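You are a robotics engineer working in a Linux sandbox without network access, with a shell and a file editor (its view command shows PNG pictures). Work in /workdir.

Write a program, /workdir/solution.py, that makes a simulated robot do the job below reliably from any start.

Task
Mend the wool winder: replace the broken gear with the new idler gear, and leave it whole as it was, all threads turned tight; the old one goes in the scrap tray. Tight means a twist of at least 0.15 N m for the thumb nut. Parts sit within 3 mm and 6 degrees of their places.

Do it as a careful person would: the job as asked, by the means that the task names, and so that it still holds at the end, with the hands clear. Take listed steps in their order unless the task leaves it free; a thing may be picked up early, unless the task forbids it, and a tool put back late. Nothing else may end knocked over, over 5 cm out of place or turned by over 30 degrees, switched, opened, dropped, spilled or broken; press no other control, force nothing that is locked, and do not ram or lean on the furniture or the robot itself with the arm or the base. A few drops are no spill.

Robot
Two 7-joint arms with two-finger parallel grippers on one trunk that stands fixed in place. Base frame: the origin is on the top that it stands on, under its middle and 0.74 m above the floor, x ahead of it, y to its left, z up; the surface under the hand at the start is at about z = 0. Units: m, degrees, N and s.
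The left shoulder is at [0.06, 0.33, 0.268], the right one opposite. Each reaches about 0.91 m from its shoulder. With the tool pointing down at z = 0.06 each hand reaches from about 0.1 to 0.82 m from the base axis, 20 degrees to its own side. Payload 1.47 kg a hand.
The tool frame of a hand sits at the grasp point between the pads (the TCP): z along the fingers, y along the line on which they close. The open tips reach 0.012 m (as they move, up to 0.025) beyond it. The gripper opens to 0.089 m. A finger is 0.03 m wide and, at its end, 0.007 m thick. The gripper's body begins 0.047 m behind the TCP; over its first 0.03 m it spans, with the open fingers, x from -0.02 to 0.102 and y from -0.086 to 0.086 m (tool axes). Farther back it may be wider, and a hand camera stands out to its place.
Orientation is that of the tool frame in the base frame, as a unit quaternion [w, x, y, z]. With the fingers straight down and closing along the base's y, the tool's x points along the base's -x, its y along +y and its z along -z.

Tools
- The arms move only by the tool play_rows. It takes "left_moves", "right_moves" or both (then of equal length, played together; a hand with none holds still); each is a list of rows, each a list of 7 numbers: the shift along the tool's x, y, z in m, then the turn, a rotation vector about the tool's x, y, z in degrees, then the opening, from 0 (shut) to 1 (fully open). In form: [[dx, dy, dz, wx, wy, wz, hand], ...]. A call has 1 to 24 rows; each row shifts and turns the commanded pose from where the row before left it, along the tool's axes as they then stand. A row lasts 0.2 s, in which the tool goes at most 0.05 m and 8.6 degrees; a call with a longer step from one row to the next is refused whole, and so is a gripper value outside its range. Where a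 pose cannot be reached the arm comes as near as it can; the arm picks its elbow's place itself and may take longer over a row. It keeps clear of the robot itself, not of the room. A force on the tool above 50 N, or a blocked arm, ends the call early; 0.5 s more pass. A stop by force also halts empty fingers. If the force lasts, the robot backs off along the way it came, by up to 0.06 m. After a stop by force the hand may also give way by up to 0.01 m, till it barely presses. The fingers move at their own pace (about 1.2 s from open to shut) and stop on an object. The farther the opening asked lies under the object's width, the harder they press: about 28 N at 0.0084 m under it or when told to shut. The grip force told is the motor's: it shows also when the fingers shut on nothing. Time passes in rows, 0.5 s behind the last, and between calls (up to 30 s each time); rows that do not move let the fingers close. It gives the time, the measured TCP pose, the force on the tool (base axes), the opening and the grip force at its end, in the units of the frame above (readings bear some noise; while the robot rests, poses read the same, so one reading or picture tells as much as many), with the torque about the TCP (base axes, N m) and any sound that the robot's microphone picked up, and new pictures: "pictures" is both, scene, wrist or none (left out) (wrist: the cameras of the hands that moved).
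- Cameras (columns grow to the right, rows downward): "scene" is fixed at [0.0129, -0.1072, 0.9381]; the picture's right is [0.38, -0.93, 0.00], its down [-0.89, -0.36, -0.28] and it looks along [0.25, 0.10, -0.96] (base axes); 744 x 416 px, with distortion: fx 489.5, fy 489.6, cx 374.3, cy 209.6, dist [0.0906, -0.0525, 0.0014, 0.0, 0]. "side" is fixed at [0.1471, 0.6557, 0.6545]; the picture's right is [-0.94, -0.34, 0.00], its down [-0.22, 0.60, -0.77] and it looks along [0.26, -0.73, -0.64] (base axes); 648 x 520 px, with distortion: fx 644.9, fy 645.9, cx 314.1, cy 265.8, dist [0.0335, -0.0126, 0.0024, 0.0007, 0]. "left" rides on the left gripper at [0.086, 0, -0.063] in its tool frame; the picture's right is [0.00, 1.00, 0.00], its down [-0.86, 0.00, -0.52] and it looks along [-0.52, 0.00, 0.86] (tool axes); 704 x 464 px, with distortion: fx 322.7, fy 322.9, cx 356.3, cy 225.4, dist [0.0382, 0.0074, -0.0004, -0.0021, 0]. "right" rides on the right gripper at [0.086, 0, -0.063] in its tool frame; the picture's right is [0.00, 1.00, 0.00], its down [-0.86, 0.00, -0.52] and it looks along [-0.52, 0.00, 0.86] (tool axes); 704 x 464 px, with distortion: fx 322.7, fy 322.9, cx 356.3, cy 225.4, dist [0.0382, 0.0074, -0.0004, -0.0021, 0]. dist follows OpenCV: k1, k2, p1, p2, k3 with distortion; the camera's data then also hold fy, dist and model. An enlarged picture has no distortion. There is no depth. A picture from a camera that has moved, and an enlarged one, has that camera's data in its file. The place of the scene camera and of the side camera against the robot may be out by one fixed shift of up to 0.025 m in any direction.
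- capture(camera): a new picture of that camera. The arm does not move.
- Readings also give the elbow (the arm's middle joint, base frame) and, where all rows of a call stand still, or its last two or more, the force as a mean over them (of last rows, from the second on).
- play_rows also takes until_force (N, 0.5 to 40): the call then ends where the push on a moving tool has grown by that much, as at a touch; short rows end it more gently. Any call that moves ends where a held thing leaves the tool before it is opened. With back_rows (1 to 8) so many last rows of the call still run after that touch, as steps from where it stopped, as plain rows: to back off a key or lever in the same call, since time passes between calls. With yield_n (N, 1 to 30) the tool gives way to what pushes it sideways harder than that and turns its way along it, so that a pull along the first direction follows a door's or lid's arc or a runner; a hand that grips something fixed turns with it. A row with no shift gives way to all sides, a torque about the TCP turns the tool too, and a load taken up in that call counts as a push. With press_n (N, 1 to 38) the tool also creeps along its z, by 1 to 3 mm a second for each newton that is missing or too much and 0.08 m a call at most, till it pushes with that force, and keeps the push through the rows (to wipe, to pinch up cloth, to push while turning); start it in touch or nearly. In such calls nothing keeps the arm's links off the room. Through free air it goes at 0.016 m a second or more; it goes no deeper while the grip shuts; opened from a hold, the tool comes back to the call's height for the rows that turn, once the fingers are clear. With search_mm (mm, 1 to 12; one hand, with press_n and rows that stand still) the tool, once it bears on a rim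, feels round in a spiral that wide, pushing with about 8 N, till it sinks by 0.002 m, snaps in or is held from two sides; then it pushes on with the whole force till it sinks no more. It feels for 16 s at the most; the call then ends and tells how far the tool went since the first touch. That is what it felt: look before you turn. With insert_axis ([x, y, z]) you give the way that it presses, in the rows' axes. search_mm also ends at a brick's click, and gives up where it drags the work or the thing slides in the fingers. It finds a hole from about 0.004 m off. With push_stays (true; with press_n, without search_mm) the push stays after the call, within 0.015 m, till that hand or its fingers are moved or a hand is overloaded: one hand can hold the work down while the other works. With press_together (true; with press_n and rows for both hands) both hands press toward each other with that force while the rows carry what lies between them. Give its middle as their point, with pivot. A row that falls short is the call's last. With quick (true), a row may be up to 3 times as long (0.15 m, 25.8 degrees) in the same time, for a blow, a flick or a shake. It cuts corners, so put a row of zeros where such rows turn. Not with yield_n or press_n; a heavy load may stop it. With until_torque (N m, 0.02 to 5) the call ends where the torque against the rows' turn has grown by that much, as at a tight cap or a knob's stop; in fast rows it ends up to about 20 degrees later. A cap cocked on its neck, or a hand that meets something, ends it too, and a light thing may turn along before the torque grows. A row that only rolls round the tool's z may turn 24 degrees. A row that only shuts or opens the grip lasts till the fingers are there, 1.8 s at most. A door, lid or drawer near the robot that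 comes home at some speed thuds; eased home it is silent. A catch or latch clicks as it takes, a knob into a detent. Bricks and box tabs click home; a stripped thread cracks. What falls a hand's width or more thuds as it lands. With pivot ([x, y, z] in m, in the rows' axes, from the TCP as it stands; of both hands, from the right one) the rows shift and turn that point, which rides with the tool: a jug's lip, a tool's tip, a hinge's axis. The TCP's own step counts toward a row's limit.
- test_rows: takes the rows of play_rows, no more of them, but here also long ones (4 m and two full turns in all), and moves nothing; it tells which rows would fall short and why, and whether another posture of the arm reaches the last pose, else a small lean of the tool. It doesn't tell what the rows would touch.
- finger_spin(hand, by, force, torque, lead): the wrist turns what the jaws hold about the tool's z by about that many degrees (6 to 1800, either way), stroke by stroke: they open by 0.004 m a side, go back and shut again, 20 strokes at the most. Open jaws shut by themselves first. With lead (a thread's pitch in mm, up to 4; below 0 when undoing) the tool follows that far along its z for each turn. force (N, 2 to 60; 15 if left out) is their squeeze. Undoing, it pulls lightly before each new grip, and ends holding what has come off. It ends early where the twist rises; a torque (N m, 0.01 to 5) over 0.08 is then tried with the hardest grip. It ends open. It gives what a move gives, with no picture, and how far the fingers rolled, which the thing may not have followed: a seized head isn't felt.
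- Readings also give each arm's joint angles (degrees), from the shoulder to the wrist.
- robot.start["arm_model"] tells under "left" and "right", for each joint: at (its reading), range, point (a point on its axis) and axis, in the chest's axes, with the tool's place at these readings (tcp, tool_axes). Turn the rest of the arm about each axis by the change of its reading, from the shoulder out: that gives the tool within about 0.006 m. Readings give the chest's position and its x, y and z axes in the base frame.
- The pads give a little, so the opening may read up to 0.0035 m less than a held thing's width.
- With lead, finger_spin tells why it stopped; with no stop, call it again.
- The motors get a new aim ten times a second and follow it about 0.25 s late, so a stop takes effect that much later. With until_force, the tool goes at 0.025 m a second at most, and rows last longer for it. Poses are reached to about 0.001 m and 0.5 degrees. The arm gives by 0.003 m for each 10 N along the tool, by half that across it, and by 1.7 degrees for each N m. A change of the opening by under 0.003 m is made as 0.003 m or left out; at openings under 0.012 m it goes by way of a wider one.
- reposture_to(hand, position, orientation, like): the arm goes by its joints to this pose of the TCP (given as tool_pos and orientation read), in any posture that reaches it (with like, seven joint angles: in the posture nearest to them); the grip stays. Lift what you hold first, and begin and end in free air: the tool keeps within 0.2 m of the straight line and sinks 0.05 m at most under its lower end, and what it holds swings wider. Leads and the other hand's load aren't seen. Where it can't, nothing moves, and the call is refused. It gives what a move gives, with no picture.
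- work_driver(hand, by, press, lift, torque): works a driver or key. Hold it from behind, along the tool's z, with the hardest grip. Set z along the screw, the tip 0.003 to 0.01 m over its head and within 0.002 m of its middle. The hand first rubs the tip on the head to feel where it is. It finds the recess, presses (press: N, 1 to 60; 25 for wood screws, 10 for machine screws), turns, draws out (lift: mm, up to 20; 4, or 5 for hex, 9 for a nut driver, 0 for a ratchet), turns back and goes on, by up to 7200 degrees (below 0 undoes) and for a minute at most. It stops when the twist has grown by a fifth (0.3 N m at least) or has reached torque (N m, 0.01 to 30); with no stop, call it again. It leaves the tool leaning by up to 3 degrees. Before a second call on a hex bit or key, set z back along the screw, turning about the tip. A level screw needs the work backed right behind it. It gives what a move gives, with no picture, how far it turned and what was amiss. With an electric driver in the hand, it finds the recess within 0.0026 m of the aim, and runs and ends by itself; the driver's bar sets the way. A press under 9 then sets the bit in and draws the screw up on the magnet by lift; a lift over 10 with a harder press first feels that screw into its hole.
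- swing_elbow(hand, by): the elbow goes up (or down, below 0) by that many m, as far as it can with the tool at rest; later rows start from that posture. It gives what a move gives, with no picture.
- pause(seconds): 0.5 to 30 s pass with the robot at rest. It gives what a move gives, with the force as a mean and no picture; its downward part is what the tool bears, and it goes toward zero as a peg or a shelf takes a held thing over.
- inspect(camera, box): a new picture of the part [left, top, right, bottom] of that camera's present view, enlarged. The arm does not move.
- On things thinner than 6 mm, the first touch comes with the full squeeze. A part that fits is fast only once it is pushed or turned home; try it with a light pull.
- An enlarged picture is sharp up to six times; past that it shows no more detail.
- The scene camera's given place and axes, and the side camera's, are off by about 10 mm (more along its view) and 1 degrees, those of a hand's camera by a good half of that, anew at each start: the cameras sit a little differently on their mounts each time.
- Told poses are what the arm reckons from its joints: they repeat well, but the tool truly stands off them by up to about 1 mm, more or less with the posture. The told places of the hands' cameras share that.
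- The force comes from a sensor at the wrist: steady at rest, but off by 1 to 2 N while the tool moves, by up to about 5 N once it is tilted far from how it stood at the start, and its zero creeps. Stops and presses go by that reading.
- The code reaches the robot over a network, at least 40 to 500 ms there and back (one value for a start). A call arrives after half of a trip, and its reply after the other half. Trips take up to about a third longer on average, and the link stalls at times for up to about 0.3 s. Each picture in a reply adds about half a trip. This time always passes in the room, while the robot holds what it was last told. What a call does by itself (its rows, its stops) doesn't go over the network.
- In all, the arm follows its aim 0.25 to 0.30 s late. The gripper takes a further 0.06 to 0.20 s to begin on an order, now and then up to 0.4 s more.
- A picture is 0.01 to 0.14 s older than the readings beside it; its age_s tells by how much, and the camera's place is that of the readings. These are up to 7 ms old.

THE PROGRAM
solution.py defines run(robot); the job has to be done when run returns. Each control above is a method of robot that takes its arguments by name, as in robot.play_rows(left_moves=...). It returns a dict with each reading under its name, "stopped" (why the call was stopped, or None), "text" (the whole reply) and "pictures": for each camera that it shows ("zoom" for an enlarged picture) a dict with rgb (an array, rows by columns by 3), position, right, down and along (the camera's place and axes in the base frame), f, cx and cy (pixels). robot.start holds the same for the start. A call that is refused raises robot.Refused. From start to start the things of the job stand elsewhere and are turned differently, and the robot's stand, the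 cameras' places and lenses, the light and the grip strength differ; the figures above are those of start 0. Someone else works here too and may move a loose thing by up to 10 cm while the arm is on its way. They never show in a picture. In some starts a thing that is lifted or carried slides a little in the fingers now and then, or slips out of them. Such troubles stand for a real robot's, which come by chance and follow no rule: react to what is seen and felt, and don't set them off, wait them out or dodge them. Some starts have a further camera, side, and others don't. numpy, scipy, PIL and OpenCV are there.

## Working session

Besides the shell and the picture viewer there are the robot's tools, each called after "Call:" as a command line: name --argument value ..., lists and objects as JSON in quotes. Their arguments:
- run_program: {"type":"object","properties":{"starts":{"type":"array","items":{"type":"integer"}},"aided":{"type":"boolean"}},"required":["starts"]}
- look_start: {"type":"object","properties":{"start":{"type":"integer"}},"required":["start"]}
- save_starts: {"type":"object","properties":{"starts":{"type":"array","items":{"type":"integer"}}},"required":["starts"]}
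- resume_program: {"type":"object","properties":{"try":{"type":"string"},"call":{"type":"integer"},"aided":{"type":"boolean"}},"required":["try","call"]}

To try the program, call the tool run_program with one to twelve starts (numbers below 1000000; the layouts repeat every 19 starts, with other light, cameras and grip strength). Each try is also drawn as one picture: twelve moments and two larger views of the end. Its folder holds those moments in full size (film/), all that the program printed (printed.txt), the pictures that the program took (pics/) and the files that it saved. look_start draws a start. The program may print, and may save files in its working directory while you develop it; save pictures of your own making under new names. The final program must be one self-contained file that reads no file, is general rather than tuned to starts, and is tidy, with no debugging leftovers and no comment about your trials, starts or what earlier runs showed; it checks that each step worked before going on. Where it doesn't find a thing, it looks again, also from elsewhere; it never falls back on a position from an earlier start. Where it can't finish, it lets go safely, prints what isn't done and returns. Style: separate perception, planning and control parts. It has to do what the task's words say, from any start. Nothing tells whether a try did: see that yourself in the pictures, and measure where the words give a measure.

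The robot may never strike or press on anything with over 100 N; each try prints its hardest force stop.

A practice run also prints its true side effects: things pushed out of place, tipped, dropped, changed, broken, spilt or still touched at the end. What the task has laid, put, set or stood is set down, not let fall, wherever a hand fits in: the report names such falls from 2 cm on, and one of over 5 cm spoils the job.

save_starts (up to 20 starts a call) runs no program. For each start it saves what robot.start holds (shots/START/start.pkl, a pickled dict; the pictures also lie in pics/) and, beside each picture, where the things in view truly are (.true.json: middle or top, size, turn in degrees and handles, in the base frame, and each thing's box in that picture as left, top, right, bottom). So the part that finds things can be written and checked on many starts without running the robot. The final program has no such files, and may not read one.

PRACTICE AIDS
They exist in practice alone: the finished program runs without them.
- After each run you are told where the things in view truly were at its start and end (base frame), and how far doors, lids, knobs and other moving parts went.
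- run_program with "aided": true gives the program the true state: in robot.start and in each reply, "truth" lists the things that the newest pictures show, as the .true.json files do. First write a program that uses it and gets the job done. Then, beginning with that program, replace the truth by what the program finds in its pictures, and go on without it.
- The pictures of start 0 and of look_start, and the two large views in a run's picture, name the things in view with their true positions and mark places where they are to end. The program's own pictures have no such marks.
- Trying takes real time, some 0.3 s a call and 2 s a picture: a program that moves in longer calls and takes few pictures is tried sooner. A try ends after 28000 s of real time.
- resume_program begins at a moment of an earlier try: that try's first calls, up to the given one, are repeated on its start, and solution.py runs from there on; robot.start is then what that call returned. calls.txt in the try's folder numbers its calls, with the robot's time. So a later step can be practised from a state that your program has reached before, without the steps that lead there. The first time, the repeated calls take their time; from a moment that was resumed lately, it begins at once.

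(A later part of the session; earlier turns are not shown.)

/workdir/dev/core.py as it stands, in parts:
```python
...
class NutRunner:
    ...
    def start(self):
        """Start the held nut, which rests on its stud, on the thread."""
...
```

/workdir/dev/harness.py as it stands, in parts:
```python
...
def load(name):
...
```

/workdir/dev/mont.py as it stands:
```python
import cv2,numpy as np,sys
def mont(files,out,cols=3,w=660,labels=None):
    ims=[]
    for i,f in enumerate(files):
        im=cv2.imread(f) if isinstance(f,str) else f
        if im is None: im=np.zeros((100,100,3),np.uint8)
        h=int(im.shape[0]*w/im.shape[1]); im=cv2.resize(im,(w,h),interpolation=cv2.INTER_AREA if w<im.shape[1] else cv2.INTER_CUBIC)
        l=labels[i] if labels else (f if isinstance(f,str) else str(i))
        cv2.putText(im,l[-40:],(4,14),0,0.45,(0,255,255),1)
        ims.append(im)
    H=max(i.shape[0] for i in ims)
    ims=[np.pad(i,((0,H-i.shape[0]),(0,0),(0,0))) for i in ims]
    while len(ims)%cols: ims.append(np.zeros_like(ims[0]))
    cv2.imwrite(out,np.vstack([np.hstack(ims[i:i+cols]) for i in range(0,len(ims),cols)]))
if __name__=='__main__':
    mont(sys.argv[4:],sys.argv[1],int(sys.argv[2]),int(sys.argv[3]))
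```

```bash
cd /workdir; python3 - <<'EOF'
import cv2,glob,sys,json,numpy as np,os
sys.path.insert(0,'dev')
from mont import mont
np.set_printoptions(suppress=True,precision=3)
for R in ('runs/079_start2113/','runs/076_start1087/'):
    fs=sorted(glob.glob(R+'pics/*.json'))[4:]
    looks=[l.split() for l in open(R+'calls.txt') if 'capture' in l or 'inspect' in l]
    print(R,len(fs),len(looks))
    for f,l in zip(fs,looks):
        d=json.load(open(f)); p=np.array(d['position'])
        if p[1]>0.09 and int(l[0])>100: print(l[0],l[1],os.path.basename(f),p,np.array(d['along']))
EOF
awk '$1>=150 && $1<=260' runs/079_start2113/calls.txt | awk '{printf "%s:%d:%s ", $1,$2,substr($4,1,2)}'; ls runs/079_start2113/film
```

```text
runs/079_start2113/ 64 64
201 369.5 238_left.json [-0.002  0.095  0.453] [ 0.159 -0.027 -0.987]
202 369.9 239_zoom.json [-0.002  0.095  0.453] [ 0.159 -0.027 -0.987]
264 478.4 305_zoom.json [0.221 0.159 0.154] [-0.194 -0.477 -0.857]
266 482.3 308_zoom.json [0.219 0.158 0.093] [-0.194 -0.478 -0.857]
364 691.4 412_zoom.json [0.324 0.265 0.194] [ 0.036 -0.514 -0.857]
366 695.4 414_zoom.json [0.323 0.263 0.133] [ 0.036 -0.513 -0.857]
runs/076_start1087/ 77 77
132 279.7 163_zoom.json [0.269 0.19  0.153] [-0.    -0.517 -0.856]
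230 461.4 270_left.json [-0.003  0.094  0.454] [ 0.154 -0.024 -0.988]
231 461.8 271_zoom.json [-0.003  0.094  0.454] [ 0.154 -0.024 -0.988]
235 470.2 275_zoom.json [-0.018  0.188  0.127] [-0.002 -0.719 -0.695]
237 474.4 277_zoom.json [-0.016  0.185  0.067] [ 0.004 -0.722 -0.692]
248 492.2 289_zoom.json [-0.218  0.158  0.127] [ 0.508 -0.509 -0.695]
251 495.1 292_zoom.json [-0.187  0.171  0.147] [ 0.223 -0.474 -0.852]
253 499.1 294_zoom.json [-0.188  0.169  0.09 ] [ 0.219 -0.465 -0.858]
305 595.8 349_zoom.json [0.268 0.19  0.153] [ 0.002 -0.515 -0.857]
307 600.1 352_zoom.json [0.27  0.191 0.092] [-0.001 -0.522 -0.853]
371 767.1 420_zoom.json [0.224 0.128 0.151] [-0.295 -0.425 -0.856]
373 771.1 422_zoom.json [0.225 0.128 0.091] [-0.295 -0.425 -0.856]
396 804.4 446_zoom.json [0.327 0.264 0.19 ] [ 0.024 -0.522 -0.853]
398 808.3 448_zoom.json [0.323 0.265 0.132] [ 0.027 -0.515 -0.857]
150:307:pl 151:308:pl 152:311:pl 153:311:in 154:311:in 155:312:te 156:317:pl 157:321:pl 158:321:in 159:325:pl 160:325:in 161:328:pl 162:329:te 163:330:pl 164:330:te 165:330:te 166:330:te 167:330:te 168:331:te 169:331:te 170:331:te 171:331:te 172:331:te 173:331:te 174:331:te 175:331:te 176:331:te 177:331:te 178:331:te 179:331:te 180:332:pl 181:336:re 182:336:te 183:340:pl 184:341:sw 185:341:ca 186:341:te 187:347:pl 188:347:ca 189:347:te 190:351:pl 191:351:ca 192:351:te 193:354:pl 194:354:ca 195:354:te 196:357:pl 197:357:ca 198:358:te 199:364:pl 200:369:pl 201:369:ca 202:369:in 203:370:te 204:376:pl 205:377:pl 206:378:sw 207:379:te 208:384:pl 209:385:pl 210:387:sw 211:387:in 212:391:pl 213:391:in 214:392:pl 215:394:pl 216:395:te 217:400:pl 218:401:sw 219:403:pl 220:406:pl 221:408:pl 222:411:pl 223:411:in 224:411:te 225:415:pl 226:416:sw 227:416:in 228:420:pl 229:420:in 230:421:pl 231:423:pl 232:423:te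 233:428:pl 234:432:pl 235:433:sw 236:433:in 237:433:in 238:435:pl 239:437:pl 240:441:pl 241:443:pl 242:446:pl 243:446:in 244:446:te 245:450:pl 246:451:sw 247:451:in 248:455:pl 249:455:in 250:457:pl 251:458:pl 252:458:te 253:462:pl 254:462:in 255:463:in 256:464:pl 257:466:pl 258:470:pl 259:471:pl 260:474:pl 00_0s.png
01_29s.png
02_63s.png
03_87s.png
04_112s.png
05_175s.png
06_218s.png
07_307s.png
08_391s.png
09_482s.png
10_670s.png
11_737s.png
```

View /workdir/runs/079_start2113/film.png

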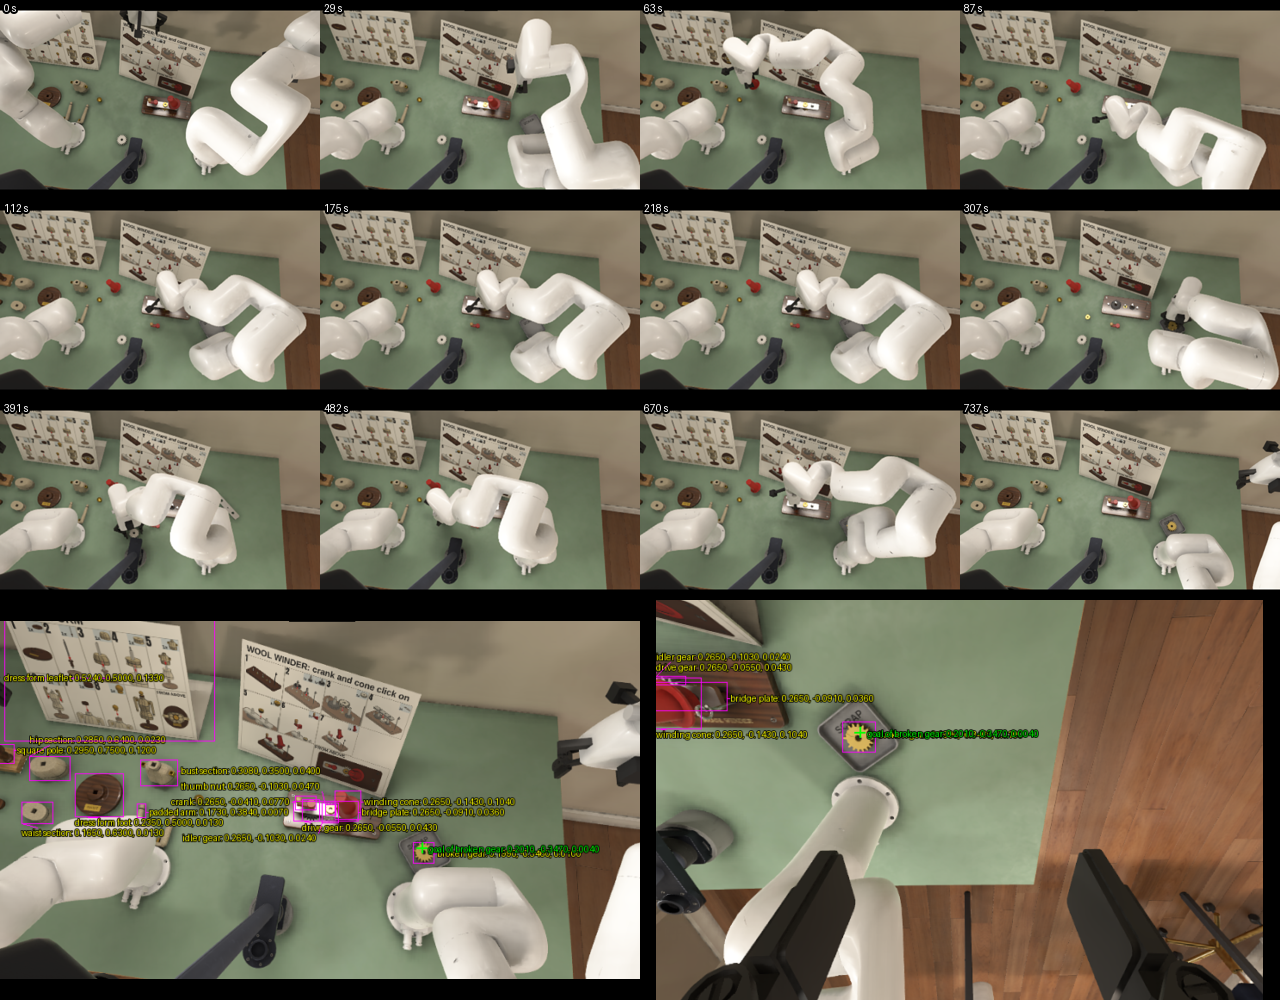

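```bash
cd /workdir; cat > solution.py <<'EOF'
def run(robot):
    print(' | '.join(l for l in robot.start['text'].split('\n') if not l.startswith(('chest', 'left joints', 'right joints'))))
    robot.capture(camera='scene')
    robot.capture(camera='right')
EOF
```

```text
(no output)
```

Call:
resume_program --try "079_start2113" --call 163

```text
start 2113: the program ran to its end; ended at 331 s after 2 calls; force stops 0; side effects: none; picture: runs/080_start2113/film.png
truly, at the start (base frame, m): drive gear middle [0.265, -0.055, 0.043], turned -90.0 degrees; idler gear middle [0.07, 0.084, 0.006], turned 139.0 degrees; bridge plate middle [0.265, -0.091, 0.036], turned -90.0 degrees; thumb nut middle [0.265, -0.103, 0.048], turned -90.0 degrees; crank middle [0.265, -0.041, 0.077], turned -90.0 degrees; winding cone middle [0.265, -0.143, 0.104], turned -90.0 degrees; broken gear middle [0.265, -0.103, 0.024], turned -90.0 degrees; dish top [0.201, -0.347, 0.004], turned -56.0 degrees; wool winder leaflet middle [0.468, -0.05, 0.133], turned -102.0 degrees; scrap tray middle [0.201, -0.347, 0.009], turned -56.0 degrees
truly, at the end (base frame, m): drive gear middle [0.265, -0.055, 0.043], turned -90.0 degrees; spindle gear middle [0.265, -0.139, 0.042], turned -90.0 degrees; idler gear middle [0.11, 0.031, 0.006], turned 136.0 degrees; bridge plate middle [0.318, -0.414, 0.005], turned -135.0 degrees; thumb nut middle [0.185, 0.078, 0.007], turned 80.0 degrees; crank middle [0.162, -0.066, 0.019], turned -90.0 degrees; winding cone middle [0.33, 0.173, 0.048], turned -90.0 degrees; broken gear middle [0.199, -0.346, 0.01], turned 179.0 degrees; dish top [0.201, -0.347, 0.004], turned -56.0 degrees; finial middle [0.255, 0.24, 0.015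], turned -180.0 degrees; padded arm middle [0.172, 0.304, 0.007], turned -93.0 degrees; square pole middle [0.295, 0.75, 0.12], turned -90.0 degrees; dress form foot middle [0.235, 0.5, 0.013], turned -90.0 degrees; hip section middle [0.285, 0.64, 0.023], turned -78.0 degrees; dress form leaflet middle [0.524, 0.5, 0.133], turned -90.0 degrees; bust section middle [0.308, 0.35, 0.04], turned -100.0 degrees
t: 330.6 | left_tool_pos: [0.2696, 0.52, 0.4] | left_orientation: [0.0, 1.0, 0.0, 0.001] | left_ft_force: [0.3, -0.2, -0.2] | left_torque: [0.05, 0.03, 0.0] | left_grip_width: 0.0888 | left_finger_force: 0.1 | left_joint angles: [-40.5, -35.4, -1.0, 120.0, -0.6, 95.4, -41.4] | left_elbow: [-0.0371, 0.248, 0.5369] | right_tool_pos: [0.0762, 0.0877, 0.2389] | right_orientation: [-0.309, -0.236, 0.918, -0.076] | right_ft_force: [0.6, -0.7, 0.7] | right_torque: [0.08, 0.06, -0.09] | right_grip_width: 0.0883 | right_finger_force: 0.0 | right_joint angles: [77.4, 9.5, -4.7, 106.0, 25.7, 92.7, -141.5] | right_elbow: [0.0861, -0.233, 0.5481] | stops so far: 1 | stopped in row 6 (left hand): the arm was blocked (arm near the other arm); the commanded pose is now the measured one
```

```bash
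cd /workdir; cp dev/sol079.py solution.py; python3 dev/mont.py /tmp/m.png 2 640 $(ls runs/080_start2113/pics/*.png | tail -2)
```

```text
(no output)
```

View /tmp/m.png

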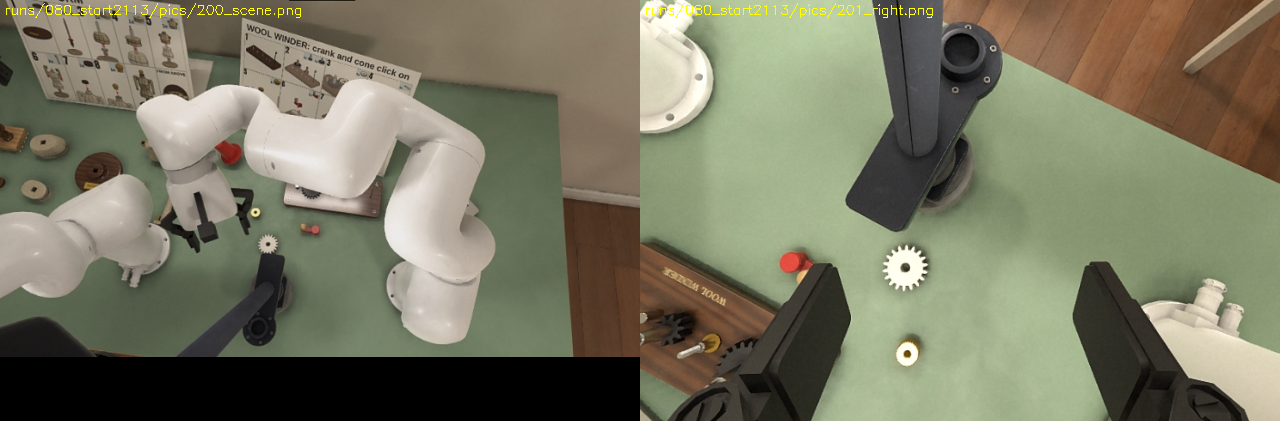

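```bash
cd /workdir; cmp solution.py runs/079_start2119/solution.py && echo "same as final batch"; python3 -m py_compile solution.py && echo compiles; grep -c "open(\|pickle\|harness\|imwrite" solution.py; grep -n "TIGHT" solution.py; grep -h "Setback\|Not done" runs/079_start*/printed.txt | cut -c1-70 | sort | uniq -c; grep -l "slipped" runs/079_start*/printed.txt | wc -l
```

```text
same as final batch
compiles
0
1813:TIGHT = 0.22                # N m
1922:                if peak >= TIGHT:
      1 Setback: the bridge plate can't be got hold of.
      1 Setback: the bridge plate slipped out of the fingers.
      2 Setback: the crank slipped out of the fingers.
      1 Setback: the new gear slipped out of the fingers.
      2 Setback: the new gear was moved.
      1 Setback: the right hand was stopped: stopped in row 6 (left hand): the
      1 Setback: the thumb nut has moved.
      2 Setback: the thumb nut slipped out of the fingers.
5
```

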